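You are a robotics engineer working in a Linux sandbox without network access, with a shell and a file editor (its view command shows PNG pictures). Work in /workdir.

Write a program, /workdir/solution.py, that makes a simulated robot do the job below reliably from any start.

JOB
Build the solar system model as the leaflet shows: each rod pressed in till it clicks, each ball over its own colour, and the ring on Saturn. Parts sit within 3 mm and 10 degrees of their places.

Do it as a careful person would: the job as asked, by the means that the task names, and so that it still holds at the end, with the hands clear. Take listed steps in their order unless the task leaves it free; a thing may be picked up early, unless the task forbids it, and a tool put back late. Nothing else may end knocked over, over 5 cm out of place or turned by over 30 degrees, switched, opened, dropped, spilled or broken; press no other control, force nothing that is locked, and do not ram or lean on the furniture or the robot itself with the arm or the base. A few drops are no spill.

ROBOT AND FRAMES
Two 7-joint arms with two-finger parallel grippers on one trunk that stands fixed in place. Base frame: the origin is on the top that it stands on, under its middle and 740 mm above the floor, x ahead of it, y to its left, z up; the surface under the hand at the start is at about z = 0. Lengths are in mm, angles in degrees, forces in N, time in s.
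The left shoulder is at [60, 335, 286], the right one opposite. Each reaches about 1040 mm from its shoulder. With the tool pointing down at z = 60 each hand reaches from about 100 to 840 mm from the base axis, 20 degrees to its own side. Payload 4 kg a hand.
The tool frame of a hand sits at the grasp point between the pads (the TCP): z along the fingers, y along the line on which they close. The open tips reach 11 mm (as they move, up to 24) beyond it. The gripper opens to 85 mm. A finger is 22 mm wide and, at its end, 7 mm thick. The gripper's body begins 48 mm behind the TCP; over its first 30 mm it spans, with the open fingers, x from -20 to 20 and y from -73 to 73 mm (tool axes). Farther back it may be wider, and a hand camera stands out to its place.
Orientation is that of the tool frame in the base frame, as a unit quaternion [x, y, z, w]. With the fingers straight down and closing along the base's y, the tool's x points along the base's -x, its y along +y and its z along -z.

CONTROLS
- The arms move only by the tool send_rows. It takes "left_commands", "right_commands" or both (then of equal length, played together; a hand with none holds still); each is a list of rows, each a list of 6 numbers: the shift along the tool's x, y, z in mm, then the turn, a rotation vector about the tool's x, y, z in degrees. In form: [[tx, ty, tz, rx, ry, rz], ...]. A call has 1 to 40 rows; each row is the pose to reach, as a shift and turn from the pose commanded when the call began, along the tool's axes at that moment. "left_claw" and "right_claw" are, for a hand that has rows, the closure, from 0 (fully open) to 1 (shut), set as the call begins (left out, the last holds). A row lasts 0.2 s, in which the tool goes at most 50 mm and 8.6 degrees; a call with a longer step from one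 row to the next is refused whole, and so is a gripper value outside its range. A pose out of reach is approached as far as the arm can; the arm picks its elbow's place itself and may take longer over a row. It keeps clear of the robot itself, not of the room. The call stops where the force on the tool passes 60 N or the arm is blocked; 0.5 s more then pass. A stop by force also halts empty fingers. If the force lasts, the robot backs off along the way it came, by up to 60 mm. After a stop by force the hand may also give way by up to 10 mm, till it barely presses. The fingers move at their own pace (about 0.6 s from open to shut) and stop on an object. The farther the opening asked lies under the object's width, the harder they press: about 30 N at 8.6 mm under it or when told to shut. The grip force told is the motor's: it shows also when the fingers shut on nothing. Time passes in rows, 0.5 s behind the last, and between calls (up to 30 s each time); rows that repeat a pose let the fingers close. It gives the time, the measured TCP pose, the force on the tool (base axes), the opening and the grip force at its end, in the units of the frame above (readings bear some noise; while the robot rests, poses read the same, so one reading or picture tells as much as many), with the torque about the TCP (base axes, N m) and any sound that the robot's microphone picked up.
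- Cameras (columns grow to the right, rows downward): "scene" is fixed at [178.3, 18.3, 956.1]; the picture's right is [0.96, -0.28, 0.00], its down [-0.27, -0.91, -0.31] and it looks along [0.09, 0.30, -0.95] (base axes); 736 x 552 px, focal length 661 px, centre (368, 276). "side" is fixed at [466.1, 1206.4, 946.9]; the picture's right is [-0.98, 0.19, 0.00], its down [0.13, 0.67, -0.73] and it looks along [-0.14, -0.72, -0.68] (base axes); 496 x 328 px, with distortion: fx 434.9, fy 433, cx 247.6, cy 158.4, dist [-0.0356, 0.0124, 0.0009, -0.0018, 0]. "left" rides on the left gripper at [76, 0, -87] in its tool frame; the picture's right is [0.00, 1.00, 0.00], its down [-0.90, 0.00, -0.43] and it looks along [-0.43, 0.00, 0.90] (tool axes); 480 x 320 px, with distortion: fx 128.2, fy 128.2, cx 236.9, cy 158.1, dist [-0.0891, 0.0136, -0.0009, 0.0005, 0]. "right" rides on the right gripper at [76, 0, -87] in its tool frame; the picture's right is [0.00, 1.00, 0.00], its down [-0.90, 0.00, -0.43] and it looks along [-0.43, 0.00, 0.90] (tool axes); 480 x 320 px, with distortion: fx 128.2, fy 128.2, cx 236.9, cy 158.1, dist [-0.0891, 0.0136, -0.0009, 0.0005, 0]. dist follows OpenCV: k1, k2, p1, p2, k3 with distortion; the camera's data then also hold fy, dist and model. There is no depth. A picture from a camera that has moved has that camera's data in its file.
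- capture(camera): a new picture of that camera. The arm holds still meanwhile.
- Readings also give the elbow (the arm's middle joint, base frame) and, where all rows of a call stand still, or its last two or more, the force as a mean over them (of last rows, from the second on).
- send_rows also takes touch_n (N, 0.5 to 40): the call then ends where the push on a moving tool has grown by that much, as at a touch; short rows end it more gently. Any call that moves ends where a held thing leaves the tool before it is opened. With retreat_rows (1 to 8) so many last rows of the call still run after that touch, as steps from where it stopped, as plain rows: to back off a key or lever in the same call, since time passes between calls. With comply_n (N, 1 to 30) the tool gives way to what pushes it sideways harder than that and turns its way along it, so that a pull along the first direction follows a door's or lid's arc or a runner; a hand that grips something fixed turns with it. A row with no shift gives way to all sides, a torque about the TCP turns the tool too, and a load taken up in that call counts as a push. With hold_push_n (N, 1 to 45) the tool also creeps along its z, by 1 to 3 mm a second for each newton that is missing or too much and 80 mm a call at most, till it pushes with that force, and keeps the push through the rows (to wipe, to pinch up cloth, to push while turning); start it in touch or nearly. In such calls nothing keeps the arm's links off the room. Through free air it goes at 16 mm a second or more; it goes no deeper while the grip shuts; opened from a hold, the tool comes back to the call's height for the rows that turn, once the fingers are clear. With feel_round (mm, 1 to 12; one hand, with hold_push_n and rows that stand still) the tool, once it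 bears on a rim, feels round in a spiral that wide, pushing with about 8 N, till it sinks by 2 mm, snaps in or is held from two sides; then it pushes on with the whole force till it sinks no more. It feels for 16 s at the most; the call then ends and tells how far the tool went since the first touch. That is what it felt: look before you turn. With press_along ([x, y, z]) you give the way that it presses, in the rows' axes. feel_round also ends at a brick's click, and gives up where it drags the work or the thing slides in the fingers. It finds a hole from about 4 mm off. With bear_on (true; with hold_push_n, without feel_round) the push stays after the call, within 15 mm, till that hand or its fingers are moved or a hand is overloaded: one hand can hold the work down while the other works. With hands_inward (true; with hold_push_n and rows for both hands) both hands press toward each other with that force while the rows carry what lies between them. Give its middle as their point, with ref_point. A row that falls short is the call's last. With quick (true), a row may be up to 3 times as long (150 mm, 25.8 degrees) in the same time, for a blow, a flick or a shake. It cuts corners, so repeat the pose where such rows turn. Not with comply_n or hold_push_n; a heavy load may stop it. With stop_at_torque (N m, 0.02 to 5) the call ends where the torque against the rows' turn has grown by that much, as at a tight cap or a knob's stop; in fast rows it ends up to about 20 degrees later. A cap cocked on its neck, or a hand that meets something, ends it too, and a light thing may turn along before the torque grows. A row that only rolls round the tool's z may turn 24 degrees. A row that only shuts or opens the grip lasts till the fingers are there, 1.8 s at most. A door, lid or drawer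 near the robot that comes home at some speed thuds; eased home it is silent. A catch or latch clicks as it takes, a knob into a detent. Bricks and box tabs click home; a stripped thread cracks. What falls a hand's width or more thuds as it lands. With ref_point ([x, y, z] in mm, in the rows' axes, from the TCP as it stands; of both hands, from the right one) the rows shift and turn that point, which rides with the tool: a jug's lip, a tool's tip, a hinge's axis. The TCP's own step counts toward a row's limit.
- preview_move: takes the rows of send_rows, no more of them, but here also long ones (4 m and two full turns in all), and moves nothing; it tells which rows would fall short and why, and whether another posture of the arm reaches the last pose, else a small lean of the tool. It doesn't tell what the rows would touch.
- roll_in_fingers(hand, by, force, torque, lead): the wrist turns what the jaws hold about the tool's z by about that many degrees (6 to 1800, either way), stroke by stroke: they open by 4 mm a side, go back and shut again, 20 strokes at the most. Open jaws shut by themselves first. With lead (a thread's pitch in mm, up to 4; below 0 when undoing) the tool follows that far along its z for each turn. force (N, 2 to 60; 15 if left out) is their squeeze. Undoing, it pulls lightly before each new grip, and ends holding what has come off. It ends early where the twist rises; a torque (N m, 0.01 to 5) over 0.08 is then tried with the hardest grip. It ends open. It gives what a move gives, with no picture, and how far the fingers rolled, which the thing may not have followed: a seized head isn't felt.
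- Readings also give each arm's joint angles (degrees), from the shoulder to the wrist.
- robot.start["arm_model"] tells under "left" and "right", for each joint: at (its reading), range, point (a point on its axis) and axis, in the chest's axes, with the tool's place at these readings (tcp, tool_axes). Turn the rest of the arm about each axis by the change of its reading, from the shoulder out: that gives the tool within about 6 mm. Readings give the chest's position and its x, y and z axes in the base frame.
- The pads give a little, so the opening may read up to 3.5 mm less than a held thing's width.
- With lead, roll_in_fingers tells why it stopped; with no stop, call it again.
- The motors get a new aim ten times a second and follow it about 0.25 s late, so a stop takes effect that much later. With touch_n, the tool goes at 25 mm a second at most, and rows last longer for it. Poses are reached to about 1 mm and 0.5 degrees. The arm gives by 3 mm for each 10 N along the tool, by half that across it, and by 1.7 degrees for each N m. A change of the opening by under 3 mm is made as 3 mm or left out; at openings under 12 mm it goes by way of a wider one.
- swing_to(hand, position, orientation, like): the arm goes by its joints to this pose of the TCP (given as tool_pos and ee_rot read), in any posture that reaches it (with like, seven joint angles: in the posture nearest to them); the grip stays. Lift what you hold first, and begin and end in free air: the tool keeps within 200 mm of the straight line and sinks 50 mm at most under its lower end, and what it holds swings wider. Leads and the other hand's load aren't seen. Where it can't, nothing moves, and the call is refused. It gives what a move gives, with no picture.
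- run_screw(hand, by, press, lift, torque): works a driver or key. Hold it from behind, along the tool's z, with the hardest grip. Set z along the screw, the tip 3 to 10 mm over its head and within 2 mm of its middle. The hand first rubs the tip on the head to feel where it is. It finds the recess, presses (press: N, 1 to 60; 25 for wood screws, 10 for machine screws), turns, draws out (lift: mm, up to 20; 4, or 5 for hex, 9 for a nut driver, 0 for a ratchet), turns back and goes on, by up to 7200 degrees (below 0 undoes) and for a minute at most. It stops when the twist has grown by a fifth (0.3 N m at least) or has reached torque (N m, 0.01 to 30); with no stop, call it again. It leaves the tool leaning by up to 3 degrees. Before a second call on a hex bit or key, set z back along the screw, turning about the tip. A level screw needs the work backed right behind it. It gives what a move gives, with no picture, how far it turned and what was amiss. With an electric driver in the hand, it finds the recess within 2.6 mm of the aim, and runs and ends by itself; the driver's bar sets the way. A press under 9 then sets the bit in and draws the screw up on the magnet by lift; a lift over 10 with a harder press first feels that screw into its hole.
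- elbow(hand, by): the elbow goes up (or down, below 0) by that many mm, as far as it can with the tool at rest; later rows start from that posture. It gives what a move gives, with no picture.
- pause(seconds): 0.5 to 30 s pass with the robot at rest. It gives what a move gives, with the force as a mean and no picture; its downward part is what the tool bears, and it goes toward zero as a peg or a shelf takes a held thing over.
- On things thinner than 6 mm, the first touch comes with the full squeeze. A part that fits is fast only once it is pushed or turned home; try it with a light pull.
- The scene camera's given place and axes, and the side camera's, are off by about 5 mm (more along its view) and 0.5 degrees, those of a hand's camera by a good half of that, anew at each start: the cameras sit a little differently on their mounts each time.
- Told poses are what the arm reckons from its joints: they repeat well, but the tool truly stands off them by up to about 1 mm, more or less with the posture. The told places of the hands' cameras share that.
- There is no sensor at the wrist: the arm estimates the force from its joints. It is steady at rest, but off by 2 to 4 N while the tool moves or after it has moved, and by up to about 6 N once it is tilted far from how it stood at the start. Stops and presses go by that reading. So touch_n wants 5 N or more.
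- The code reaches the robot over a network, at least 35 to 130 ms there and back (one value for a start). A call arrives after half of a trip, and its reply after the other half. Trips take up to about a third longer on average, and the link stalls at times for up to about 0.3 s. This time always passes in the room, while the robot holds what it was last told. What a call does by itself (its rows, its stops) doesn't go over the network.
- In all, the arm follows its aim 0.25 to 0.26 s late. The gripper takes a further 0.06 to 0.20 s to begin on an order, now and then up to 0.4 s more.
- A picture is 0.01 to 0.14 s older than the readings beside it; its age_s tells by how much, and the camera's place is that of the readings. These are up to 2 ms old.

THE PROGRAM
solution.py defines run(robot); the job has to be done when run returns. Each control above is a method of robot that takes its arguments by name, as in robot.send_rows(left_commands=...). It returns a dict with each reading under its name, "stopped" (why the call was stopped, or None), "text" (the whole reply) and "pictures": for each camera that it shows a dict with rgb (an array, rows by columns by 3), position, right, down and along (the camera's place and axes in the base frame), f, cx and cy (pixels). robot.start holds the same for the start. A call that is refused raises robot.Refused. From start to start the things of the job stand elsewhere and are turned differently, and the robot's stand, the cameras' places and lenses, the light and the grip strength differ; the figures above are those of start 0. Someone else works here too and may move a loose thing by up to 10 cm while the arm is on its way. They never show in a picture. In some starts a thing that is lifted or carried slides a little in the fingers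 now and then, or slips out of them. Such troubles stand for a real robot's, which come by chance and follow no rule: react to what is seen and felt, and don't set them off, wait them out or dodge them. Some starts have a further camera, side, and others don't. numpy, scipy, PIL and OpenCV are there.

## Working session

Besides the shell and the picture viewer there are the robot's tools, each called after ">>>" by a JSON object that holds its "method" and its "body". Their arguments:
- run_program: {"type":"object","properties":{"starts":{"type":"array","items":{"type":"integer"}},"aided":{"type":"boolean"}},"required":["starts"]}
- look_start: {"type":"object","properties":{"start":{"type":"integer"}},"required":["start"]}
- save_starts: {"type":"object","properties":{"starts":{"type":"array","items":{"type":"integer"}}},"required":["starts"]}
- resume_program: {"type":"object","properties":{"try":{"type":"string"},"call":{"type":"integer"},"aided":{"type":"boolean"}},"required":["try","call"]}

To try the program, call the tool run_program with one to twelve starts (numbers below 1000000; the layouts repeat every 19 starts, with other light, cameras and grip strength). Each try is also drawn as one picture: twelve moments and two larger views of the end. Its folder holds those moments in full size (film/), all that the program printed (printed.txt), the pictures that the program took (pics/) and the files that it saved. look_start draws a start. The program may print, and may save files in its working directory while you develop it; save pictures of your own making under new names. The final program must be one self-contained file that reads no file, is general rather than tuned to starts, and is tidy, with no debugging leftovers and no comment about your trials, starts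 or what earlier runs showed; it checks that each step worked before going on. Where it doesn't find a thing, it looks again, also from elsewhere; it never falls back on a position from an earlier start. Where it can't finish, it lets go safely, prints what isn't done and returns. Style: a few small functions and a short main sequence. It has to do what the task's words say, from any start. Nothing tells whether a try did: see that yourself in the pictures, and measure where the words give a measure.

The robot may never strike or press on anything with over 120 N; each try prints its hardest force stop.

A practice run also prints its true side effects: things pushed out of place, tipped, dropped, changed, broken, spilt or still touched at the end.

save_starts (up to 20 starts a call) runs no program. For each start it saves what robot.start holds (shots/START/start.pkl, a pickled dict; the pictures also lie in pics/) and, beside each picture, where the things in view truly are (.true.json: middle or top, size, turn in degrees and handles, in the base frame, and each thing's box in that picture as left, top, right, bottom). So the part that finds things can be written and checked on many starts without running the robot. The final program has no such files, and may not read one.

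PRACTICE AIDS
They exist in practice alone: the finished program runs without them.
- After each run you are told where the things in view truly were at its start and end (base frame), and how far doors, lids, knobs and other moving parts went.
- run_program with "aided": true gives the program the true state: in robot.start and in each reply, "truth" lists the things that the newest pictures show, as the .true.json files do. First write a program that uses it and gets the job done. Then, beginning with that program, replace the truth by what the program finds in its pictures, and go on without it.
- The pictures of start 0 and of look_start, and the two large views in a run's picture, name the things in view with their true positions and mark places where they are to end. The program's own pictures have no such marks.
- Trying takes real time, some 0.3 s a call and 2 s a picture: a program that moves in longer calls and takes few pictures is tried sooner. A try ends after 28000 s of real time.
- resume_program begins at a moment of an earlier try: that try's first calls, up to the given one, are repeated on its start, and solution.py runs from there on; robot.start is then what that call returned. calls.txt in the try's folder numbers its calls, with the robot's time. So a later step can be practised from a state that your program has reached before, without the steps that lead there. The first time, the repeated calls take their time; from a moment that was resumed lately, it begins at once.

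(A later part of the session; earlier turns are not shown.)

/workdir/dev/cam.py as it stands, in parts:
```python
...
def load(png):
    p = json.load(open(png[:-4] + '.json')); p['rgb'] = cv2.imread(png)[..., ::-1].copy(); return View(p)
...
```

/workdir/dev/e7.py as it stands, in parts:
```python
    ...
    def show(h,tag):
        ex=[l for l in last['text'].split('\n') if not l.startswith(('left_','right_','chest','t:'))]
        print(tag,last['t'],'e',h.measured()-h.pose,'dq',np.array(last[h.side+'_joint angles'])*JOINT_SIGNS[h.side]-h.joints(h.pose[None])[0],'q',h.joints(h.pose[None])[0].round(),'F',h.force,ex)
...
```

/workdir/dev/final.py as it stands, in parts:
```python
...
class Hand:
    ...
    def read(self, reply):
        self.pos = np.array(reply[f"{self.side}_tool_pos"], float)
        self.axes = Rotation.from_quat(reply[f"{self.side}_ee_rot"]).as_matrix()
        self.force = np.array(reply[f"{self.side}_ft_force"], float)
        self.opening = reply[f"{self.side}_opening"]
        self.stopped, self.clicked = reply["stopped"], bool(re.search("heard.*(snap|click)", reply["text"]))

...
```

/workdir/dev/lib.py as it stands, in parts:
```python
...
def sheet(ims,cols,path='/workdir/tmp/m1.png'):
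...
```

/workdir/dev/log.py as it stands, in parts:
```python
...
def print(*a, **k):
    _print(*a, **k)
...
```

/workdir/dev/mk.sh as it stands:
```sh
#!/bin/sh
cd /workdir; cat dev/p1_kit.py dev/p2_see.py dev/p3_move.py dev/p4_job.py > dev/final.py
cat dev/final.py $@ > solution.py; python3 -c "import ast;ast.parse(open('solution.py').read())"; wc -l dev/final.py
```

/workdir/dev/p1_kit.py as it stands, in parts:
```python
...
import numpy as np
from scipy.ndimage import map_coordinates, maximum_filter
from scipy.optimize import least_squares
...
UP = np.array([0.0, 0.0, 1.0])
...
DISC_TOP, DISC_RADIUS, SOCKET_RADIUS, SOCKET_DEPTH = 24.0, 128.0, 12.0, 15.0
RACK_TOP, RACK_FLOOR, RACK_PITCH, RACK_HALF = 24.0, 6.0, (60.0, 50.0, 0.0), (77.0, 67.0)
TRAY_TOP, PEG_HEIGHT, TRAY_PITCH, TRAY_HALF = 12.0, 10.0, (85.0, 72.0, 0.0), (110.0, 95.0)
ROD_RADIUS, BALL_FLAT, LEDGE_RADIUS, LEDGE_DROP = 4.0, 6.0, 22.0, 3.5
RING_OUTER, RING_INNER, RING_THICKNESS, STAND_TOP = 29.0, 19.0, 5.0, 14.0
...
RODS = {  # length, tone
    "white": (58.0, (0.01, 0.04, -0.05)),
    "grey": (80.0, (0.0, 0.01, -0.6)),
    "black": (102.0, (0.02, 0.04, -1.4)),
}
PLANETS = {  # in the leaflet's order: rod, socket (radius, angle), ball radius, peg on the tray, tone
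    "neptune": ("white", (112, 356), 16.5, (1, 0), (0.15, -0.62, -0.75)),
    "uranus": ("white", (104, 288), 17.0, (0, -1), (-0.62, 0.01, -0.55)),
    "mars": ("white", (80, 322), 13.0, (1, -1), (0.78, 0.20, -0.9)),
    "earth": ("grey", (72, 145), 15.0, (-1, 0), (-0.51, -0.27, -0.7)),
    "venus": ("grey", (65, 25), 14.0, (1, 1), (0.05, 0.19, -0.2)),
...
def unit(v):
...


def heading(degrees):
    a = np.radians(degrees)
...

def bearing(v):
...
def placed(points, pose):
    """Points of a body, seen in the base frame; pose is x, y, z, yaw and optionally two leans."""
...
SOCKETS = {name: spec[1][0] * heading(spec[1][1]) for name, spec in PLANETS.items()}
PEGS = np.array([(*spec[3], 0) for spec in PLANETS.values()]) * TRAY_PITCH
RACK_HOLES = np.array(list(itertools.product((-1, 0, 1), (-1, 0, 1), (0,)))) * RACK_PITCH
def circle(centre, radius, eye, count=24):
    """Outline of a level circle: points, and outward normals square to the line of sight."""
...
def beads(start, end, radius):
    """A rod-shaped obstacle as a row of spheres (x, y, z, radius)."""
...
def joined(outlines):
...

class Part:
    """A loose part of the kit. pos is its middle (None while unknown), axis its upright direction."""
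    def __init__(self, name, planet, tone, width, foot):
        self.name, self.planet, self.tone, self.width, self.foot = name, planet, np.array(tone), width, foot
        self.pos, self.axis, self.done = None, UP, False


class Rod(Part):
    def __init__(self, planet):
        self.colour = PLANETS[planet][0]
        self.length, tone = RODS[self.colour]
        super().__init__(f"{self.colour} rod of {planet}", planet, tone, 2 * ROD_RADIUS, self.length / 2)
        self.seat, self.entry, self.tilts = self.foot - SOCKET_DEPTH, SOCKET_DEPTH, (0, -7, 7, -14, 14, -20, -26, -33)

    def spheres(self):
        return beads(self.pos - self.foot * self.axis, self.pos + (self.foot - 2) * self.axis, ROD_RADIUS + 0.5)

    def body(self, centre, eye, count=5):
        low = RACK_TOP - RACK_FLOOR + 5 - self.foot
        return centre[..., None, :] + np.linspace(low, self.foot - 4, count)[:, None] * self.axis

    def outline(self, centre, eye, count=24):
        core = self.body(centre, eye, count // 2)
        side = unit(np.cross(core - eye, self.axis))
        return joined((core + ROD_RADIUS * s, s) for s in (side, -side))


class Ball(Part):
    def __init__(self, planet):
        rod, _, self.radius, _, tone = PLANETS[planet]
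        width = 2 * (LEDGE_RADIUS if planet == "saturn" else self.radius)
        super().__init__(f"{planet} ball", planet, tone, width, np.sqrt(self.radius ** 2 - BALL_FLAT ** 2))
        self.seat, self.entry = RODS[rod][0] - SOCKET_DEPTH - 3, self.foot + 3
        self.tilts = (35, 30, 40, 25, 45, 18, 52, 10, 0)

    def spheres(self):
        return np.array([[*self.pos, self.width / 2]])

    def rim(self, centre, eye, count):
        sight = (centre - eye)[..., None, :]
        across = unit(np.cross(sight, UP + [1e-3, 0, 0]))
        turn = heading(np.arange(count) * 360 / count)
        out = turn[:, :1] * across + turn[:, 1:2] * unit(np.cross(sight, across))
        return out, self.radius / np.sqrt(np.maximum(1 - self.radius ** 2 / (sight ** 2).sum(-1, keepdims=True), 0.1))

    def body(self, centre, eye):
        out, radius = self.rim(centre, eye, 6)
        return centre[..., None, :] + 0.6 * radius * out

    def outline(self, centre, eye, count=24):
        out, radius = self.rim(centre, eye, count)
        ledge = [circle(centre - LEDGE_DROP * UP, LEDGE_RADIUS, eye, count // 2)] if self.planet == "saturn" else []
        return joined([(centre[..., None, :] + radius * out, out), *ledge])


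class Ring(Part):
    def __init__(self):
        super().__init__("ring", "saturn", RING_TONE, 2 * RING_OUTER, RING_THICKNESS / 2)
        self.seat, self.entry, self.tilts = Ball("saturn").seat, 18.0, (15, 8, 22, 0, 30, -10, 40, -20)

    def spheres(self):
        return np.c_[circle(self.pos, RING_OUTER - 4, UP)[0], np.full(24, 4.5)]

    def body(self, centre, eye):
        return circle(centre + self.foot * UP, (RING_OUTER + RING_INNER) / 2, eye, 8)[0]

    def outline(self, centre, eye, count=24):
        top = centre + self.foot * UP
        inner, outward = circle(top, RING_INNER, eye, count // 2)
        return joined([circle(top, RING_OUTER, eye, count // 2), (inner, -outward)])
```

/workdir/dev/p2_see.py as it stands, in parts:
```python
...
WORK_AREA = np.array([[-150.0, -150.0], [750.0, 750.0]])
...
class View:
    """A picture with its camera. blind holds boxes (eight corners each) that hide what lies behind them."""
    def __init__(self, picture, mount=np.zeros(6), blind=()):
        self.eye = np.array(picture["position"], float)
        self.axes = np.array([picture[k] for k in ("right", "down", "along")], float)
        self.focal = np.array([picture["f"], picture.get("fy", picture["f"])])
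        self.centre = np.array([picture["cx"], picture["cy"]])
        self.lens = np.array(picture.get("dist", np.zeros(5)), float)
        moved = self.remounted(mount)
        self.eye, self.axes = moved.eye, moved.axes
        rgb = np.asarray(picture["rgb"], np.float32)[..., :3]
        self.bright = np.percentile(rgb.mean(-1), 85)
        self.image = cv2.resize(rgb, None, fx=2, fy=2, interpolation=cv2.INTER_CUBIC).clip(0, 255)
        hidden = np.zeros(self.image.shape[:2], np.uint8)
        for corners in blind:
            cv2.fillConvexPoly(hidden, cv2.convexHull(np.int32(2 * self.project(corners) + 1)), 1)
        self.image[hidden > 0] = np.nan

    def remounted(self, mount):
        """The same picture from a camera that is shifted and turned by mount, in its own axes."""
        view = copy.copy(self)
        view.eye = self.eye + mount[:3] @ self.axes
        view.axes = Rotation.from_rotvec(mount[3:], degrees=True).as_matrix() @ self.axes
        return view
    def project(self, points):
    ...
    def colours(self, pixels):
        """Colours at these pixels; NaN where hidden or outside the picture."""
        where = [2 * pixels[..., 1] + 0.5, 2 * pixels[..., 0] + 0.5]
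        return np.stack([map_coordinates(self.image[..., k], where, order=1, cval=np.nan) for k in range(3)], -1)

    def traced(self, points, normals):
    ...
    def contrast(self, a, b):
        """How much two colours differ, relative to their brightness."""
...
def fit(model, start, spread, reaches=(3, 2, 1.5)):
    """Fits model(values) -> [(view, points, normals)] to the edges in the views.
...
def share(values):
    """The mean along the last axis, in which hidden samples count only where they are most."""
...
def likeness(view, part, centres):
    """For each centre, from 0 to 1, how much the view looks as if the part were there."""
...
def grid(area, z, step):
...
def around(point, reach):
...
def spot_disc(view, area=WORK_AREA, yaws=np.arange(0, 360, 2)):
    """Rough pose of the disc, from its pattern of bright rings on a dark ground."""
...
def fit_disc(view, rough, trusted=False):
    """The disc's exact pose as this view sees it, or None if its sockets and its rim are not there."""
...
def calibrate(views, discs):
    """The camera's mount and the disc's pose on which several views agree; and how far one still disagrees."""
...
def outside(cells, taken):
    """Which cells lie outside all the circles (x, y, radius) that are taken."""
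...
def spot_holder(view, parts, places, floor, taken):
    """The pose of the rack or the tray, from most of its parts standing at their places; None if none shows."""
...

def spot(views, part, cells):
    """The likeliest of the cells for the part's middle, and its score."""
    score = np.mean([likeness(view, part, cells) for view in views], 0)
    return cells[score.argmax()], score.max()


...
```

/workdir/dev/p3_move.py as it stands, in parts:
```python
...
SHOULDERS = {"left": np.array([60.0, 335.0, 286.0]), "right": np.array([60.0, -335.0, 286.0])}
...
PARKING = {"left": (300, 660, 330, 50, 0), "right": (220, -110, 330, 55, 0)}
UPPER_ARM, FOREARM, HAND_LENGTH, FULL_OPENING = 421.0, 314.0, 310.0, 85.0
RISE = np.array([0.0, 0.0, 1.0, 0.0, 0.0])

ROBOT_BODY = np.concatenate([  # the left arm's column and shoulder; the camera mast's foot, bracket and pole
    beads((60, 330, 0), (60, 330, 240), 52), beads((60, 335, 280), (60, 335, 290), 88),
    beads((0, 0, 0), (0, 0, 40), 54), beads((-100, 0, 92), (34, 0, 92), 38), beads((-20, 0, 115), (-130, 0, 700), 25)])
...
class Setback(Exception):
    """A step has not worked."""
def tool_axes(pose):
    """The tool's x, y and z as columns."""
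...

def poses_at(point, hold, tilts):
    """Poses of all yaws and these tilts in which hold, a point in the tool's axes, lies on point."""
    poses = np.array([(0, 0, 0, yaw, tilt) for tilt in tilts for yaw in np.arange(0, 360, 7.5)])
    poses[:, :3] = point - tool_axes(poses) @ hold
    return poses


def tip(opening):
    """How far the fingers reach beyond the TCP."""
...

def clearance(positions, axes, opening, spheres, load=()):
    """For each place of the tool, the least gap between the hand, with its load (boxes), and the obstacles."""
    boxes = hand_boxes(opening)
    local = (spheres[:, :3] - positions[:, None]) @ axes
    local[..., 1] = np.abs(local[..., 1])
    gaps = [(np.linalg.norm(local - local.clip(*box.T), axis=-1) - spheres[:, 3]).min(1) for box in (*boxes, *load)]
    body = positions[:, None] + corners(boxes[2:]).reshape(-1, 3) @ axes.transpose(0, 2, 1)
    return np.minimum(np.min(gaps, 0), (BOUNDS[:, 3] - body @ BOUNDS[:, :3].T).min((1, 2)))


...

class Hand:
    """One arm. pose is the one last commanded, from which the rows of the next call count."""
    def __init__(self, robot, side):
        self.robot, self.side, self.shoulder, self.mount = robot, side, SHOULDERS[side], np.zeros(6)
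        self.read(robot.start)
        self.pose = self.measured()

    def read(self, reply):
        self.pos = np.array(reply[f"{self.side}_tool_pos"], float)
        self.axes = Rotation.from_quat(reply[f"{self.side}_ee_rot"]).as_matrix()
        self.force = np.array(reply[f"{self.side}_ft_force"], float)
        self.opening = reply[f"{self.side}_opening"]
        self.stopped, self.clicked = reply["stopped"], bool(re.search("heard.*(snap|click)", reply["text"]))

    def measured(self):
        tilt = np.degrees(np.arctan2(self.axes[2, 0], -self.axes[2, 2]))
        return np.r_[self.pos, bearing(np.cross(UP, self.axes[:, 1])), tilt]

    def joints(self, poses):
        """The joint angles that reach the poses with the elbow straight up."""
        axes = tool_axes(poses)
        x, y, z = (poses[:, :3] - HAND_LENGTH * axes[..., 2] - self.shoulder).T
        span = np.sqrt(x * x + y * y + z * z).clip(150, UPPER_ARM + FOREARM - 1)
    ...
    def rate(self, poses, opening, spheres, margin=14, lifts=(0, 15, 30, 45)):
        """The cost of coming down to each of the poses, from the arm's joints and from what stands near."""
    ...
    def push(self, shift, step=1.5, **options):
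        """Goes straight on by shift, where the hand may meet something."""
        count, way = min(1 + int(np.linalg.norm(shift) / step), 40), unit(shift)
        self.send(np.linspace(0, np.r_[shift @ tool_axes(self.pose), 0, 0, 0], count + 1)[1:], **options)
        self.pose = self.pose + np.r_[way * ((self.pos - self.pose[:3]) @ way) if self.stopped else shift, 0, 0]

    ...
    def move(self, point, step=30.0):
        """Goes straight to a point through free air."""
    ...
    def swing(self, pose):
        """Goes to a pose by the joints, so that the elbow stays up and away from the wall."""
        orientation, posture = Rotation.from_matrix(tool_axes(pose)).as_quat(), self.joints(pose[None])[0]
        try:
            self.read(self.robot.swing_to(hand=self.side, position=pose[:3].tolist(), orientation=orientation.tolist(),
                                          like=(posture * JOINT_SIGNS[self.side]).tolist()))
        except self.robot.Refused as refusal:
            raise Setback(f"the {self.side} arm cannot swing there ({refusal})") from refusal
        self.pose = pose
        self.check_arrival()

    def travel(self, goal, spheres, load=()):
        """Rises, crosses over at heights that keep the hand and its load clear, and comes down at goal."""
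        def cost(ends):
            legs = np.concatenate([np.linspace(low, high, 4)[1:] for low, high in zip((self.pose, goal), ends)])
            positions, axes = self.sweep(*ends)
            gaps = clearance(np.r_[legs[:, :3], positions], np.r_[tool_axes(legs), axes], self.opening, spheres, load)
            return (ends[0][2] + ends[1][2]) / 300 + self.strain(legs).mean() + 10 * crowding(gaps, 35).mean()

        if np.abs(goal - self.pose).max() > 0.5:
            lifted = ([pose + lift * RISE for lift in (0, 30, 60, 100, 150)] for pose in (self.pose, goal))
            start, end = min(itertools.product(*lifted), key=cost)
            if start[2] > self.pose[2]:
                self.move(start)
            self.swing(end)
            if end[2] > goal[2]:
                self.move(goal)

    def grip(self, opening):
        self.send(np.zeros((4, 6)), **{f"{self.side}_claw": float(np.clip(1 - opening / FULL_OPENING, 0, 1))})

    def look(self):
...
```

```bash
cd /workdir && cp -r dev dev_bak1 && python3 - <<'E'
s=open('dev/p1_kit.py').read()
a=s.index('class Part:'); b=s.index('class Ball(')
s=s[:a]+'''class Part:
    """A loose part of the kit.

    pos is its middle (None while unknown) and axis the direction that is to point up. Its lowest point lies foot
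    under its middle; when it is in place, its middle is seat above the disc, having gone down by entry from the
    first touch. It goes in from capture off, and stops lower from funnel off. tilts are those that suit the hand."""
    def __init__(self, name, planet, tone, width, foot):
        self.name, self.planet, self.tone, self.width, self.foot = name, planet, np.array(tone), width, foot
        self.pos, self.axis, self.done, self.ruled_out = None, UP, False, []

    @property
    def upright(self):
        return self.axis[2] > 0.98

    def underside(self):
        """Points on which it may rest, from its middle."""
        return [-self.foot * UP]


class Rod(Part):
    capture, funnel, entry, tilts = 0.55, 2.7, SOCKET_DEPTH, (0, -7, 7, -14, 14, -20, -26, -33, -40, -47)

    def __init__(self, planet):
        colour = PLANETS[planet][0]
        length, tone = RODS[colour]
        super().__init__(f"{colour} rod of {planet}", planet, tone, 2 * ROD_RADIUS, length / 2)
        self.seat = self.foot - SOCKET_DEPTH

    def underside(self):
        along = np.linspace(-self.foot, self.foot, 9)[:, None] * self.axis
        return along[:1] if self.upright else along - ROD_RADIUS * UP

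    def spheres(self):
        return beads(self.pos - (self.foot - 2) * self.axis, self.pos + (self.foot - 2) * self.axis, ROD_RADIUS + 0.5)

    def body(self, centre, eye, count=5):
        hidden = RACK_TOP - RACK_FLOOR if self.upright else 0
        return centre[..., None, :] + np.linspace(hidden + 4 - self.foot, self.foot - 4, count)[:, None] * self.axis

    def outline(self, centre, eye, count=24):
        core = self.body(centre, eye, count // 2)
        side = unit(np.cross(core - eye, self.axis))
        ends = [] if self.upright else np.repeat([self.axis, -self.axis], count // 12, 0)
        caps = [(centre[..., None, :] + self.foot * end, end + 0 * core[..., :1, :]) for end in ends]
        return joined([*((core + ROD_RADIUS * s, s) for s in (side, -side)), *caps])


'''+s[b:]
s=s.replace('''class Ball(Part):
    def __init__''','''class Ball(Part):
    capture, funnel, tilts = 2.0, 0.0, (35, 30, 40, 25, 45, 18, 52, 10, 0, -10, -20, -30)

    def __init__''').replace('''        self.tilts = (35, 30, 40, 25, 45, 18, 52, 10, 0)
''','')
s=s.replace('''class Ring(Part):
    def __init__''','''class Ring(Part):
    capture, funnel, entry, tilts = 2.5, 0.0, 18.0, (15, 8, 22, 0, 30, -10, 40, -20)

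    def __init__''').replace('''self.seat, self.entry, self.tilts = Ball("saturn").seat, 18.0, (15, 8, 22, 0, 30, -10, 40, -20)''','''self.seat = Ball("saturn").seat''')
open('dev/p1_kit.py','w').write(s)
E
python3 - <<'E'
import sys; sys.path.insert(0,'/workdir')
import os; os.chdir('/workdir')
exec(open('dev/lib.py').read())
import pickle
st=pickle.load(open('shots/3/start.pkl','rb')) if os.path.exists('shots/3/start.pkl') else None
print(os.listdir('shots')[:5]); print(open('dev/t_scene.py').read())
E
ls runs/015_start4/pics | tail -5
```

```text
['3', '8', '5', '17', '9']
import sys,pickle,json,glob,time
exec(open('dev/final.py').read())
SC=[];_s=spot;_b=best_pattern
def spot(*a): r=_s(*a); SC.append(round(float(r[1]),2)); return r
def best_pattern(*a): r=_b(*a); SC.append(round(float(r[1]),2)); return r
np.set_printoptions(precision=1,suppress=True,linewidth=200)
for i in (map(int,sys.argv[1:]) if sys.argv[1:] else range(19)):
    s=pickle.load(open(f'shots/{i}/start.pkl','rb')); T={t['name']:t for f in glob.glob(f'shots/{i}/pics/*.true.json') for t in json.load(open(f))['things']}
    class R: start=s
    b=Bench(R); v=View(s['pictures']['scene']); t0=time.time()
    b.set_disc(disc_in(v)); off=b.disc[:2]-T['orbit disc']['centre'][:2]
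    find_parts(b,v); out=f"{i} {off} rack {None if b.rack is None else b.rack[:2]-[452.5,544.4]-off}"
    for p in b.parts[9:]:
        e=np.nan if p.pos is None else np.linalg.norm(p.pos[:2]-T['planet ring' if p.name=='ring' else p.name]['centre'][:2]-off)
        out+='' if e<6 else f' {p.name}!{e:.0f}'
    t1=time.time()
    try:
        out+=f' tray {b.tray[:2]-off-[106,148]} {b.tray[3]} {b.rack[3]}'
        for p in b.parts:
            h,g=plan_grasp(b,p,b.hands.values()); p.done=True; p.pos=b.goal(p)
    except Exception as e: out+=f' FAIL {e!r}'
    print(out,SC,f'{t1-t0:.1f} {time.time()-t1:.1f}',flush=True); SC.clear()

246_left.png
248_right.json
248_right.png
249_scene.json
249_scene.png
```

```bash
cd /workdir && cat > tmp/a.py <<'E'
exec(open('dev/lib.py').read())
from PIL import Image
ims=[]
for r in ('015_start4','015_start3'):
    f=sorted(glob.glob(f'runs/{r}/pics/*scene.png'))[-1]
    pic=json.load(open(f[:-4]+'.json')); pic['rgb']=np.array(Image.open(f)); print(pic.keys())
    v=View(pic); g=grid(np.array([[-300,-300],[900,900]]),0,1.6)
    im=np.nan_to_num(v.colours(v.project(g))).astype(np.uint8)[::-1].copy()
    for k in range(-300,901,100):
        p=int((k+300)/1.6); cv2.line(im,(p,0),(p,750),(255,0,0),1); cv2.line(im,(0,750-p),(750,750-p),(255,0,0),1); cv2.putText(im,str(k),(p+2,745),0,.35,(255,255,0),1); cv2.putText(im,str(k),(2,748-p),0,.35,(255,255,0),1)
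    ims.append(im)
sheet(ims,2)
E
python3 tmp/a.py
```

```text
dict_keys(['position', 'right', 'down', 'along', 'f', 'cx', 'cy', 'age_s', 'rgb'])
dict_keys(['position', 'right', 'down', 'along', 'f', 'cx', 'cy', 'age_s', 'rgb'])
```

View /workdir/tmp/m1.png

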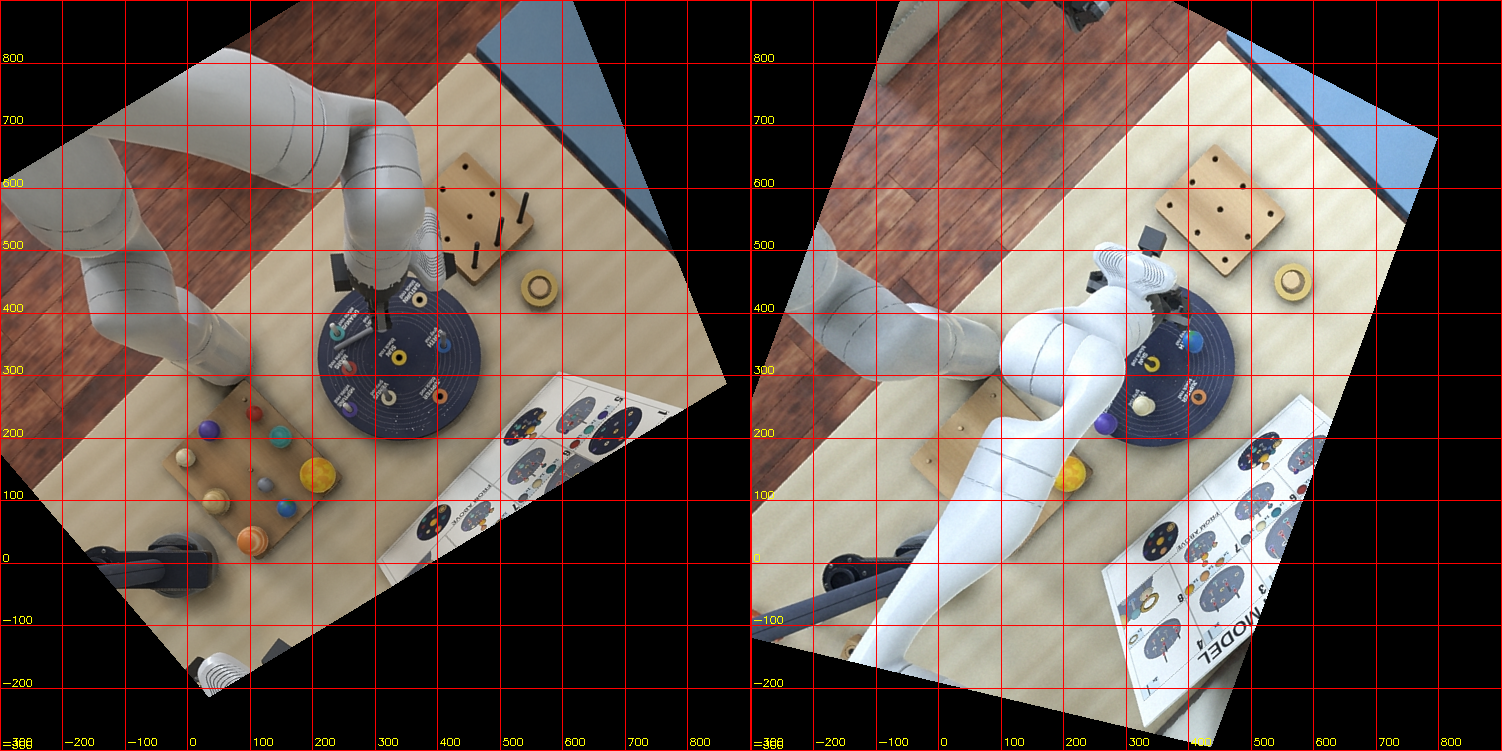

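```bash
cd /workdir && python3 - <<'E'
s=open('dev/p3_move.py').read()
s=s.replace('''    """One arm. pose is the one last commanded, from which the rows of the next call count."""
    def __init__(self, robot, side):
        self.robot, self.side, self.shoulder, self.mount = robot, side, SHOULDERS[side], np.zeros(6)
        self.read(robot.start)
        self.pose = self.measured()
''','''    """One arm. pose and frame are the pose and the axes last commanded, from which the next rows count."""
    def __init__(self, robot, side):
        self.robot, self.side, self.shoulder, self.mount = robot, side, SHOULDERS[side], np.zeros(6)
        self.load = None
        self.read(robot.start)
        self.take_stock()
''')
s=s.replace('''reply["text"]))

    def measured(self):
        tilt = np.degrees(np.arctan2(self.axes[2, 0], -self.axes[2, 2]))
        return np.r_[self.pos, bearing(np.cross(UP, self.axes[:, 1])), tilt]
''','''reply["text"]))
        if self.load and (self.opening < self.load.part.width - 5 or "left the tool" in (self.stopped or "")):
            self.load = None
            self.take_stock()
            raise Setback("it slipped out of the fingers")

    def take_stock(self):
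        tilt = np.degrees(np.arctan2(self.axes[2, 0], -self.axes[2, 2]))
        self.pose, self.frame = np.r_[self.pos, bearing(np.cross(UP, self.axes[:, 1])), tilt], self.axes
''')
s=s.replace("shift @ tool_axes(self.pose), 0","shift @ self.frame, 0")
s=s.replace("            self.pose = self.measured()\n","            self.take_stock()\n")
s=s.replace("        self.pose = pose\n","        self.pose, self.frame = pose, tool_axes(pose)\n")
s=s.replace("def travel(self, goal, spheres, load=()):","def travel(self, goal, spheres):")
s=s.replace("self.opening, spheres, load)\n            return (ends","self.opening, spheres, self.load)\n            return (ends")
s=s.replace('''    def grip(self, opening):
''','''    def grip(self, opening):
        self.load = None
''')
s=s.replace('''def clearance(positions, axes, opening, spheres, load=()):
    """For each place of the tool, the least gap between the hand, with its load (boxes), and the obstacles."""''','''def clearance(positions, axes, opening, spheres, load=None):
    """For each place of the tool, the least gap between the hand, with its load, and the obstacles."""''')
s=s.replace('''    gaps = [(np.linalg.norm(local - local.clip(*box.T), axis=-1) - spheres[:, 3]).min(1) for box in (*boxes, *load)]
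''','''    gaps = [(np.linalg.norm(local - local.clip(*box.T), axis=-1) - spheres[:, 3]).min(1)
            for box in (*boxes, *([load.box] if load else []))]
''')
s=s.replace('''class Hand:
''','''class Load:
    """How a part sits in a hand: its middle and a box round it in the tool's axes, and the tilt that stands it up."""
    def __init__(self, part, position, axes):
        self.part, self.middle, up = part, (part.pos - position) @ axes * [1, 0, 1], part.axis @ axes
        self.tilt = np.degrees(np.arctan2(up[0], -up[2]))
        reach = np.maximum(np.abs(part.foot * up), part.width / 2)
        self.box = np.c_[self.middle - reach, self.middle + reach]


class Hand:
''')
s=s.replace('''def poses_at(point, hold, tilts):
    """Poses of all yaws and these tilts in which hold, a point in the tool's axes, lies on point."""
    poses = np.array([(0, 0, 0, yaw, tilt) for tilt in tilts for yaw in np.arange(0, 360, 7.5)])''','''def poses_at(point, hold, tilts, yaws=YAWS):
    """Poses of these tilts and yaws in which hold, a point in the tool's axes, lies on point."""
    poses = np.array([(0, 0, 0, yaw, tilt) for tilt in tilts for yaw in yaws], float)''')
s=s.replace("RISE = np.array([0.0, 0.0, 1.0, 0.0, 0.0])","RISE, YAWS = np.array([0.0, 0.0, 1.0, 0.0, 0.0]), np.arange(0, 360, 7.5)")
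open('dev/p3_move.py','w').write(s)

s=open('dev/p2_see.py').read()
a=s.index('def spot(views')
s=s[:a]+'''def novelty(view, earlier, part, centres):
    """For each centre, from 0 to 1, how much the picture has changed since the earlier one of the same camera."""
    pixels = view.project(part.body(centres, view.eye))
    return share(np.tanh(view.contrast(view.colours(pixels), earlier.colours(pixels)) / 0.1) ** 2)


def fit_part(views, part, spread):
    """Moves the part's place, and a lying rod's axis, onto the edges; gives the share of its outline they support."""
    axis, sway = part.axis, 0.1 if isinstance(part, Rod) and not part.upright else 1e-4

    def model(v):
        part.pos, part.axis = v[:3], unit(axis + v[3] * np.cross(UP, axis) + v[4] * UP)
        return [(view, *part.outline(part.pos, view.eye, 64)) for view in views]

    values, support = fit(model, np.r_[part.pos, 0, 0], np.r_[spread, sway, sway])
    model(values)
    return share(support)
'''
open('dev/p2_see.py','w').write(s)
E
cat > dev/p4_job.py <<'E'

# ---------------------------------------------------------------- knowing where things are

LOOKOUTS = (("right", (140, 80, 260, 100, 10)), ("right", (290, 240, 280, 60, 15)),
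            ("left", (420, 470, 280, 20, 0)), ("left", (330, 620, 280, 50, 0)))


class Bench:
    """The hands, and what is known about the things on the table."""
    def __init__(self, robot):
        self.robot, self.hands = robot, {side: Hand(robot, side) for side in SHOULDERS}
        self.rods, self.balls, self.ring = [Rod(p) for p in PLANETS], [Ball(p) for p in PLANETS], Ring()
        self.parts = [*self.rods, *self.balls, self.ring]
        self.disc, self.rack, self.tray, self.stand = None, None, None, None
        self.scene_mount, self.first_view = np.zeros(6), None

    def goal(self, part):
        return placed(SOCKETS[part.planet], self.disc) + part.seat * UP

    def in_place(self, part):
        return part.pos is not None and part.upright and np.linalg.norm(part.pos - self.goal(part)) < 3

    def set_disc(self, pose):
        riding = [part for part in self.parts if self.disc is not None and self.in_place(part)]
        self.disc = np.r_[pose[:2], DISC_TOP, pose[3]]
        for part in riding:
            part.pos = self.goal(part)

    def boards(self):
        """The rack and the tray as far as they are known: pose, half sizes and top."""
        boards = (self.tray, TRAY_HALF, TRAY_TOP), (self.rack, RACK_HALF, RACK_TOP)
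        return [board for board in boards if board[0] is not None]

    def floor(self, points):
        """The height of what lies under the points."""
        height = np.where(outside(points, [(*self.disc[:2], DISC_RADIUS)]), 0.0, DISC_TOP)
        for pose, half, top in self.boards():
            height[(np.abs(placed(points - pose[:3], [0, 0, 0, -pose[3]])[..., :2]) < half).all(-1)] = top
        return height

    def obstacles(self, *without):
        known = [part.spheres() for part in self.parts if part.pos is not None and part not in without]
        pegs = [] if self.tray is None else placed(PEGS, self.tray)
        return np.concatenate([ROBOT_BODY, *known, *(beads(peg, peg + (PEG_HEIGHT - 3) * UP, 3) for peg in pegs)])

    def rims(self, part):
        """As obstacles, the edges near the part that are higher than what it rests on."""
        cells = grid(around(part.pos, 96), 0, 8).reshape(-1, 3)
        height = self.floor(cells)
        return np.c_[cells[:, :2], height - 6, np.full(len(cells), 6)][height > self.floor(part.pos[None]) + 3]

    def places(self, part, area, step):
        """Where in the area the part's middle could be: resting on something, and not where another thing is."""
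        taken = [(*other.pos[:2], 0.4 * (other.width + part.width))
                 for other in self.parts if other.pos is not None and other is not part and other.upright]
        stand = [] if self.stand is None else [(*self.stand[:2], RING_INNER)]
        cells = grid(area, 0, step).reshape(-1, 3)
        cells = cells[outside(cells, taken + part.ruled_out + ([] if part is self.ring else stand))]
        cells[:, 2] = np.max([self.floor(cells + point) - point[2] for point in part.underside()], 0)
        if part is self.ring:
            cells[~outside(cells, stand) | (not stand), 2] = STAND_TOP + part.foot
        elif isinstance(part, Rod) and part.upright and self.rack is not None:
            holes = np.c_[placed(RACK_HOLES, self.rack)[:, :2], np.full(len(RACK_HOLES), 20)]
            cells[~outside(cells, holes), 2] = RACK_FLOOR + part.foot
        return cells

    def park(self, *hands):
        for hand in hands:
            hand.travel(np.array(PARKING[hand.side], float), self.obstacles())

    def use(self, hand):
        """Takes the other hand out of this one's way."""
        self.park(*(other for other in self.hands.values() if other is not hand))
        return hand

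    def overviews(self):
        """Views of the table: from the fixed camera, then from the hands at several places."""
        self.park(*self.hands.values())
        yield View(self.robot.capture(camera="scene")["pictures"]["scene"], self.scene_mount)
        for side, pose in LOOKOUTS:
            self.use(self.hands[side]).travel(np.array(pose, float), self.obstacles())
            yield self.hands[side].look()


def disc_in(view, guess=None):
    """The disc's pose in this view, near the guess or else anywhere; None if it does not show."""
    pose = None if guess is None else fit_disc(view, guess, trusted=True)
    return fit_disc(view, spot_disc(view)) if pose is None else pose


def find_disc(bench):
    for view in bench.overviews():
        pose = disc_in(view, bench.disc)
        if pose is not None:
            return bench.set_disc(pose)
    raise Setback("the disc is nowhere to be seen")


def spot(bench, views, part, area, step, axes=(UP,), earlier=None):
    """Notes the likeliest place in the area, and the likeliest of the axes, for the part; gives their score."""
    options = [(0.0, None, UP)]
    for part.axis in axes:
        cells = np.r_[bench.places(part, area, step), [bench.goal(part)] if part.upright else np.zeros((0, 3))]
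        score = np.mean([likeness(view, part, cells) for view in views], 0)
        if earlier is not None:
            score *= 0.5 + 0.5 * novelty(views[0], earlier, part, cells)
        options.append((score.max(), cells[score.argmax()], part.axis))
    score, part.pos, part.axis = max(options, key=lambda option: option[0])
    return score


def find_parts(bench, view):
    """Notes the rack, the tray and the parts that show in this view and have no known place yet."""
    busy = [(*bench.disc[:2], DISC_RADIUS)]
    if bench.rack is None:
        bench.rack = spot_holder(view, bench.rods, RACK_HOLES, RACK_FLOOR, busy)
        for rod, hole in zip(bench.rods, [] if bench.rack is None else placed(RACK_HOLES, bench.rack)):
            rod.pos = hole + rod.foot * UP
    if bench.tray is None:
        bench.tray = spot_holder(view, bench.balls, PEGS, TRAY_TOP, busy)
    for ball, peg in zip(bench.balls, [] if bench.tray is None else placed(PEGS, bench.tray)):
        if ball.pos is None and spot(bench, [view], ball, around(peg, 42), 1.5) < 0.33:
            ball.pos = None
    if bench.ring.pos is None:
        if spot(bench, [view], bench.ring, WORK_AREA, 2.5) < 0.5:
            bench.ring.pos = None
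        bench.stand = bench.ring.pos


def survey(bench):
    """Finds all things anew."""
    for count, view in enumerate(bench.overviews()):
        if count == 0:
            bench.first_view, bench.rack, bench.tray, bench.stand = view, None, None, None
            for part in bench.parts:
                part.pos = None
        find_parts(bench, view)
        if all(part.pos is not None for part in bench.parts):
            break


def search(bench, part):
    """Looks for a part that is no longer where it was; a rod may lie in any direction."""
    axes = [UP, *heading(np.arange(0, 180, 5))] if isinstance(part, Rod) else [UP]
    for count, view in enumerate(bench.overviews()):
        view.hide(bench.obstacles(part))
        if spot(bench, [view], part, WORK_AREA, 3, axes, None if count else bench.first_view) > 0.33:
            return
        part.pos = None
    part.ruled_out = []
    raise Setback("it is nowhere to be seen")


def calibrate_hand(bench, hand):
    """Looks at the disc from several sides to learn how the hand's camera truly sits."""
    poses = poses_at(bench.disc[:3], [5, 0, 135], range(-20, 41, 10))
    poses = poses[hand.rate(poses, hand.opening, bench.obstacles(), 45, [0]) < 0.8]
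    if not len(poses):
        return
    chosen = [poses[0]]
    while len(chosen) < 5:
        chosen.append(max(poses, key=lambda p: min(np.linalg.norm(tool_axes(p) - tool_axes(c)) for c in chosen)))
    views, discs, hand.mount = [], [], np.zeros(6)
    for pose in sorted(chosen, key=lambda p: hand.joints(p[None])[0, 6]):
        bench.use(hand).travel(pose, bench.obstacles())
        view = hand.look()
        disc = fit_disc(view, spot_disc(view, around(bench.disc, 130)))
        if disc is not None:
            views.append(view), discs.append(disc), bench.set_disc(disc)
    if len(views) < 3:
        raise Setback(f"the {hand.side} camera does not see the disc")
    hand.mount, disc, disagreement = calibrate(views, discs)
    if disagreement > 2:
        raise Setback("the disc moved while it was measured")
    bench.set_disc(disc)


def align_overview(bench):
    """Corrects the fixed camera's place by the disc as the hands have measured it."""
    view = next(bench.overviews())
    seen = disc_in(view)
    if seen is not None:
        on_top = view.eye + (seen[:3] - view.eye) * (DISC_TOP - view.eye[2]) / (seen[2] - view.eye[2])
        if np.linalg.norm(bench.disc[:3] - on_top) < 25:
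            bench.scene_mount[:3] += view.axes @ (bench.disc[:3] - on_top)


def get_ready(bench):
    find_disc(bench)
    survey(bench)
    for hand in bench.hands.values():
        calibrate_hand(bench, hand)
    align_overview(bench)
    survey(bench)


# ---------------------------------------------------------------- handling the parts

def open_for(part):
    return min(max(part.width + 14, 28), FULL_OPENING)


def hold_for(part, tilt, lean, room):
    """Where the part's middle, room above the floor, is to sit in the tool's axes: as deep as the floor allows."""
    sin, cos = np.sin(np.radians(tilt)), np.cos(np.radians(tilt))
    depth = min((room - 1.3 - 11 * abs(sin) + 6 * sin * sin) / cos, 14)
    below = 0.36 * part.foot if isinstance(part, Rod) else 0
    return np.array([-6 * sin, 0, tip(part.width) - depth]) + below * heading(tilt + lean + 90)[[0, 2, 1]]


def best_pose(hand, poses, opening, spheres):
    cost = hand.rate(poses, opening, spheres)
    return poses[cost.argmin()], cost.min()


def grasps(part):
    """The ways to take the part, the handiest first: axis, yaws, tilt, and the axis' lean toward the yaw."""
    if part.upright:
        return [(UP, YAWS, tilt, 0) for tilt in part.tilts]
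    ways = []
    for axis in (part.axis, -part.axis) if isinstance(part, Rod) else (part.axis,):
        lean = np.degrees(np.arccos(axis[2]))
        ways += [(axis, [bearing(axis) + 180], tilt, -lean) for tilt in (50, 45, 55, 40, 60, 35)]
    return sorted(ways, key=lambda way: abs(way[2] - 48))


def plan_grasp(bench, part, hands):
    """The hand and the pose that suit both taking the part and setting it in its place."""
    near = np.r_[bench.obstacles(part), bench.rims(part)]
    far = bench.obstacles(*(other for other in bench.parts if other.planet == part.planet))
    room, best = part.pos[2] - bench.floor(part.pos[None])[0], (8.0, None, None, None)
    for rank, (axis, yaws, tilt, lean) in enumerate(grasps(part)):
        hold = hold_for(part, tilt, lean, room)
        for hand in hands:
            if 0.15 * rank < best[0]:
                grasp, taking = best_pose(hand, poses_at(part.pos, hold, [tilt], yaws), open_for(part), near)
                setting = best_pose(hand, poses_at(bench.goal(part), hold, [tilt + lean]), open_for(part), far)[1]
                best = min(best, (0.15 * rank + taking + setting, hand, grasp, axis), key=lambda option: option[0])
    if best[1] is None:
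        raise Setback("no hand can get at it")
    part.axis = best[3]
    return best[1:3]


def measure(bench, hand, part, grasp):
    """Looks at the part from the left, from the right and from straight on, and notes its exact place."""
    views, spheres, axes, expected = [], bench.obstacles(), tool_axes(grasp), part.pos
    for side in (-1, 1, 0):
        sights = [(16 - 0.3 * back, side * aside, 70 + back) for back in (0, 25, 50, 80) for aside in (70, 45)]
        poses = np.array([np.r_[part.pos - axes @ sight, grasp[3:]] for sight in sights])
        cost = hand.rate(poses, hand.opening, spheres, 25, [0]) + np.arange(len(poses)) * 0.05
        if cost.min() < 3:
            hand.travel(poses[cost.argmin()], spheres)
            views.append(hand.look())
    if not views:
        raise Setback("the hand cannot get a look at it")
    turns = [(turn, slope) for turn in (-5, 0, 5) for slope in np.arange(-0.4, 0.41, 0.1)]
    axes = [UP] if part.upright else [unit(heading(bearing(part.axis) + turn) + slope * UP) for turn, slope in turns]
    score = spot(bench, views, part, around(expected, 16), 1.5, axes)
    if score < 0.25 or fit_part(views, part, [3, 3, 0.3 if part.upright else 1.5]) < 0.3:
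        part.pos = None
        part.ruled_out.append((*expected[:2], 12))
        raise Setback("it is not where it was")


def take(bench, hand, part, grasp):
    hand.travel(grasp + 45 * RISE, bench.obstacles())
    hand.push(grasp[:3] + 4 * UP - hand.pose[:3], step=4, touch_n=8)
    if hand.stopped:
        raise Setback("the fingers met something on the way down")
    hand.move(grasp, step=2)
    hand.grip(0)
    if abs(hand.opening - part.width + 0.5) > 2.5:
        raise Setback("the fingers did not close on it")
    hand.load, part.pos, part.axis, part.ruled_out = Load(part, hand.pos, hand.axes), None, UP, []
    hand.move(hand.pose + 30 * RISE, step=10)


def carry(bench, hand, part):
    """Brings the held part over its place, as the hand's camera sees that; gives the pose that would seat it."""
    for _ in range(4):
        goal, load = bench.goal(part), hand.load
        others = bench.obstacles(*(other for other in bench.parts if other.planet == part.planet))
        seat, cost = best_pose(hand, poses_at(goal, load.middle, [load.tilt]), open_for(part), others)
        if cost > 8:
            raise Setback("its place is out of reach")
        bench.use(hand).travel(seat + (part.entry + 40) * RISE, bench.obstacles())
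        view = hand.look()
        disc = disc_in(view, bench.disc)
        find_disc(bench) if disc is None else bench.set_disc(disc)
        shift = bench.goal(part) - goal
        if disc is not None and np.linalg.norm(shift) < 5:
            return seat + np.r_[shift - (0 if isinstance(part, Rod) else slide(view, hand)), 0, 0]
    raise Setback("the disc is not in view")


def slide(view, hand):
    """How far to the side the held part is seen from where it is thought to be."""
    part = copy.copy(hand.load.part)
    part.pos = expected = hand.pos + hand.axes @ hand.load.middle
    return (fit_part([view], part, [2, 2, 1]) > 0.4) * (part.pos - expected) * [1, 1, 0]


def next_try(part, misses):
    """Where the hole most likely is, given the places (x, y, height) at which the part was stopped."""
    holes = grid(around(np.zeros(2), 8), 0, 0.2).reshape(-1, 3)[:, :2]
    away = np.linalg.norm(holes[:, None] - misses[:, :2], axis=-1)
    tops = misses[:, 2] + np.maximum(part.funnel - away, 0)
    top = np.median(tops, 1)
    cost = 1.5 * np.log1p(((tops - top[:, None]) / 0.35) ** 2).sum(1) + np.log1p(((top - part.entry) / 0.6) ** 2)
    cost += 2 * np.log1p((holes ** 2).sum(1) / 1.5 ** 2) + 3 * np.exp(-(away / part.capture) ** 4).sum(1)
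    return holes[cost.argmin()]


def lower_in(hand, part, seat):
    """Lowers the part till it touches; where that is too early, tries again a little to one side."""
    misses, above = np.zeros((0, 3)), part.entry + 4
    hand.push(seat[:3] + above * UP - hand.pose[:3], step=4, touch_n=6)
    if hand.stopped:
        above = hand.pos[2] - seat[2] + 5
    for _ in range(14):
        aim = seat[:3] + np.r_[next_try(part, misses) if len(misses) else (0, 0), above]
        if len(misses) or hand.stopped:
            hand.push((aim[2] - hand.pose[2]) * UP, step=4)
            hand.move(aim, step=8)
        hand.push(-(above + 4) * UP, touch_n=5.5)
        if hand.stopped and 3 < hand.pos[2] - seat[2] < part.entry - 3.5:
            hand.push((seat[2] - 1 - hand.pose[2]) * UP, touch_n=9)
        if hand.pos[2] - seat[2] < part.entry / 2:
            return
        misses = np.r_[misses, [hand.pos - seat[:3]]]
        above = max(misses[:, 2].max(), part.entry) + 3
    raise Setback("it does not go in")


def press_home(bench, hand, rod):
    """Presses on the rod's top with shut fingers, harder step by step, till it clicks."""
    top, spheres = bench.goal(rod) + rod.foot * UP, bench.obstacles(rod)
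    poses = poses_at(top, [0, 0, tip(0)], (0, -5, -10, -15, -20, -25))
    cost = hand.rate(poses, 0, spheres, lifts=[-15, 0, 20]) + np.abs(poses[:, 4]) / 15
    cost += np.linalg.norm(tool_axes(poses) - hand.axes, axis=(1, 2)) / 5
    pose = poses[cost.argmin()]
    hand.move(hand.pose + max(pose[2] + 14 - hand.pose[2], 0) * RISE, step=15)
    hand.grip(0)
    hand.travel(pose + 10 * RISE, spheres)
    idle, fingers = hand.force[2], hand.axes[:, 2]
    down = unit(-UP - fingers[2] * fingers)
    hand.push(-10 * UP, step=2)
    for _ in range(12):
        if hand.clicked or hand.stopped or hand.force[2] - idle > 50 or hand.pos[2] < pose[2] - 8:
            break
        hand.push(2.5 * down, step=1.3)
    clicked = hand.clicked
    hand.push(pose[:3] + 12 * UP - hand.pose[:3], step=6)
    if not clicked:
        raise Setback("it did not click")


def confirm(bench, hand, part):
    """Backs off and looks whether the part sits at its place."""
    hand.move(hand.pose + 45 * RISE, step=15)
    if fit_part([hand.look()], part, [0.7, 0.7, 3]) < 0.3 or not bench.in_place(part):
        part.pos = bench.goal(part)
        raise Setback("it does not seem to sit right")


def put_down(bench, hand):
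    """Sets what the hand holds down on a free spot of the table."""
    load, part, spheres = hand.load, hand.load.part, bench.obstacles()
    spots = bench.disc[:3] * [1, 1, 0] + (DISC_RADIUS + 65) * heading(np.arange(0, 360, 10))
    spots = spots[[not bench.floor(grid(around(spot, 45), 0, 15)).any() for spot in spots]]
    poses = np.concatenate([poses_at(spot + (part.foot + 20) * UP, load.middle, [load.tilt]) for spot in spots])
    pose = poses[hand.rate(poses, FULL_OPENING, spheres, 60, [0]).argmin()]
    bench.use(hand).travel(pose, spheres)
    hand.push(-30 * UP, touch_n=5.5)
    part.pos = hand.pos + hand.axes @ load.middle
    hand.grip(open_for(part))


def let_go(bench):
    """Leaves both hands empty and clear of everything."""
    for hand in bench.hands.values():
        if hand.pos[2] < 200:
            if not hand.load:
                hand.grip(hand.opening + 8)
            hand.move(hand.pose + 45 * RISE, step=10)
        if hand.load:
            put_down(bench, hand)
            hand.move(hand.pose + 45 * RISE, step=10)
    bench.park(*bench.hands.values())


def install(bench, part):
    if part.pos is None:
        find_disc(bench)
        search(bench, part)
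    hand, grasp = plan_grasp(bench, part, bench.hands.values())
    bench.use(hand).grip(open_for(part))
    measure(bench, hand, part, grasp)
    if not bench.in_place(part):
        take(bench, hand, part, plan_grasp(bench, part, [hand])[1])
        lower_in(hand, part, carry(bench, hand, part))
        hand.grip(open_for(part))
        part.pos = bench.goal(part)
        if not isinstance(part, Rod):
            confirm(bench, hand, part)
    if isinstance(part, Rod):
        press_home(bench, hand, part)
    part.done = True


def insist(bench, name, step, *arguments, attempts=6):
    """Does a step, and begins it anew after a setback; tells whether it worked in the end."""
    for attempt in range(attempts):
        try:
            if attempt:
                let_go(bench)
            step(bench, *arguments)
            return True
        except Setback as setback:
            print(f"{name}: {setback}")
    return False


def run(robot):
    bench = Bench(robot)
    if insist(bench, "getting ready", get_ready):
        for part in bench.parts:
            if not insist(bench, part.name, install, part):
                break
    insist(bench, "clearing the hands", let_go)
    missing = [part.name for part in bench.parts if not part.done]
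    print("Not done: " + ", ".join(missing) if missing else "The model is built.")
E
python3 - <<'E'
s=open('/workdir/dev/p2_see.py').read()
s=s.replace('''        hidden = np.zeros(self.image.shape[:2], np.uint8)
        for corners in blind:
            cv2.fillConvexPoly(hidden, cv2.convexHull(np.int32(2 * self.project(corners) + 1)), 1)
        self.image[hidden > 0] = np.nan
''','''        for corners in blind:
            cv2.fillConvexPoly(self.image, cv2.convexHull(np.int32(2 * self.project(corners) + 1)), [np.nan] * 3)

    def hide(self, spheres):
        """Blanks out what these spheres (x, y, z, radius) cover."""
        for *centre, radius in spheres:
            u, v, w = np.int32(2 * self.project(centre + radius * np.r_[[0 * UP], self.axes[:2]]) + 1)
            cv2.circle(self.image, u.tolist(), int(min(np.linalg.norm([v - u, w - u], axis=1))), [np.nan] * 3, -1)
''')
s=s.replace('''        where = [2 * pixels[..., 1] + 0.5, 2 * pixels[..., 0] + 0.5]
        return np.stack([map_coordinates(self.image[..., k], where, order=1, cval=np.nan) for k in range(3)], -1)
''','''        count = pixels.size // 2
        where = np.resize(np.float32(2 * pixels + 0.5), (count // 1024 + 1, 1024, 2))
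        seen = cv2.remap(self.image, where, None, cv2.INTER_LINEAR, borderValue=[np.nan] * 3)
        return seen.reshape(-1, 3)[:count].reshape(*pixels.shape[:-1], 3)
''')
open('/workdir/dev/p2_see.py','w').write(s)
s=open('/workdir/dev/p1_kit.py').read()
s=s.replace('import map_coordinates, maximum_filter','import maximum_filter')
open('/workdir/dev/p1_kit.py','w').write(s)
E
sed -i 's/^def spot(\*a): r=_s(\*a); SC.append(round(float(r\[1\]),2)); return r/def spot(*a): r=_s(*a); SC.append(round(float(r),2)); return r/' dev/t_scene.py
sh dev/mk.sh && python3 dev/t_scene.py 0 1 2 3
```

```text
1019 dev/final.py
0 [11.9  2.5] rack [ 0.6 -1.9] tray [-0.4 -0.5] 135.0 313.5 [0.4, 0.64, 0.65, 0.95, 0.93, 0.94, 0.86, 0.83, 0.84, 0.6, 0.77, 0.88, 0.95] 13.7 3.3
1 [-13.  -8.] rack [-2.   1.1] tray [ 2.  -2.5] 135.0 315.0 [0.4, 0.74, 0.57, 0.95, 0.96, 0.95, 0.86, 0.87, 0.9, 0.59, 0.8, 0.91, 0.91] 14.3 3.6
2 [-1.1 -0.4] rack [1.1 3.5] tray [-2.4  2.4] 135.0 315.0 [0.4, 0.78, 0.54, 0.92, 0.93, 0.92, 0.82, 0.79, 0.79, 0.59, 0.84, 0.74, 0.89] 13.5 4.2
3 [-0.8  9.7] rack [-1.7  3.4] tray [-2.7 -2.7] 136.5 315.0 [0.4, 0.77, 0.55, 0.92, 0.92, 0.91, 0.76, 0.83, 0.83, 0.56, 0.84, 0.91, 0.82] 14.3 4.0
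```

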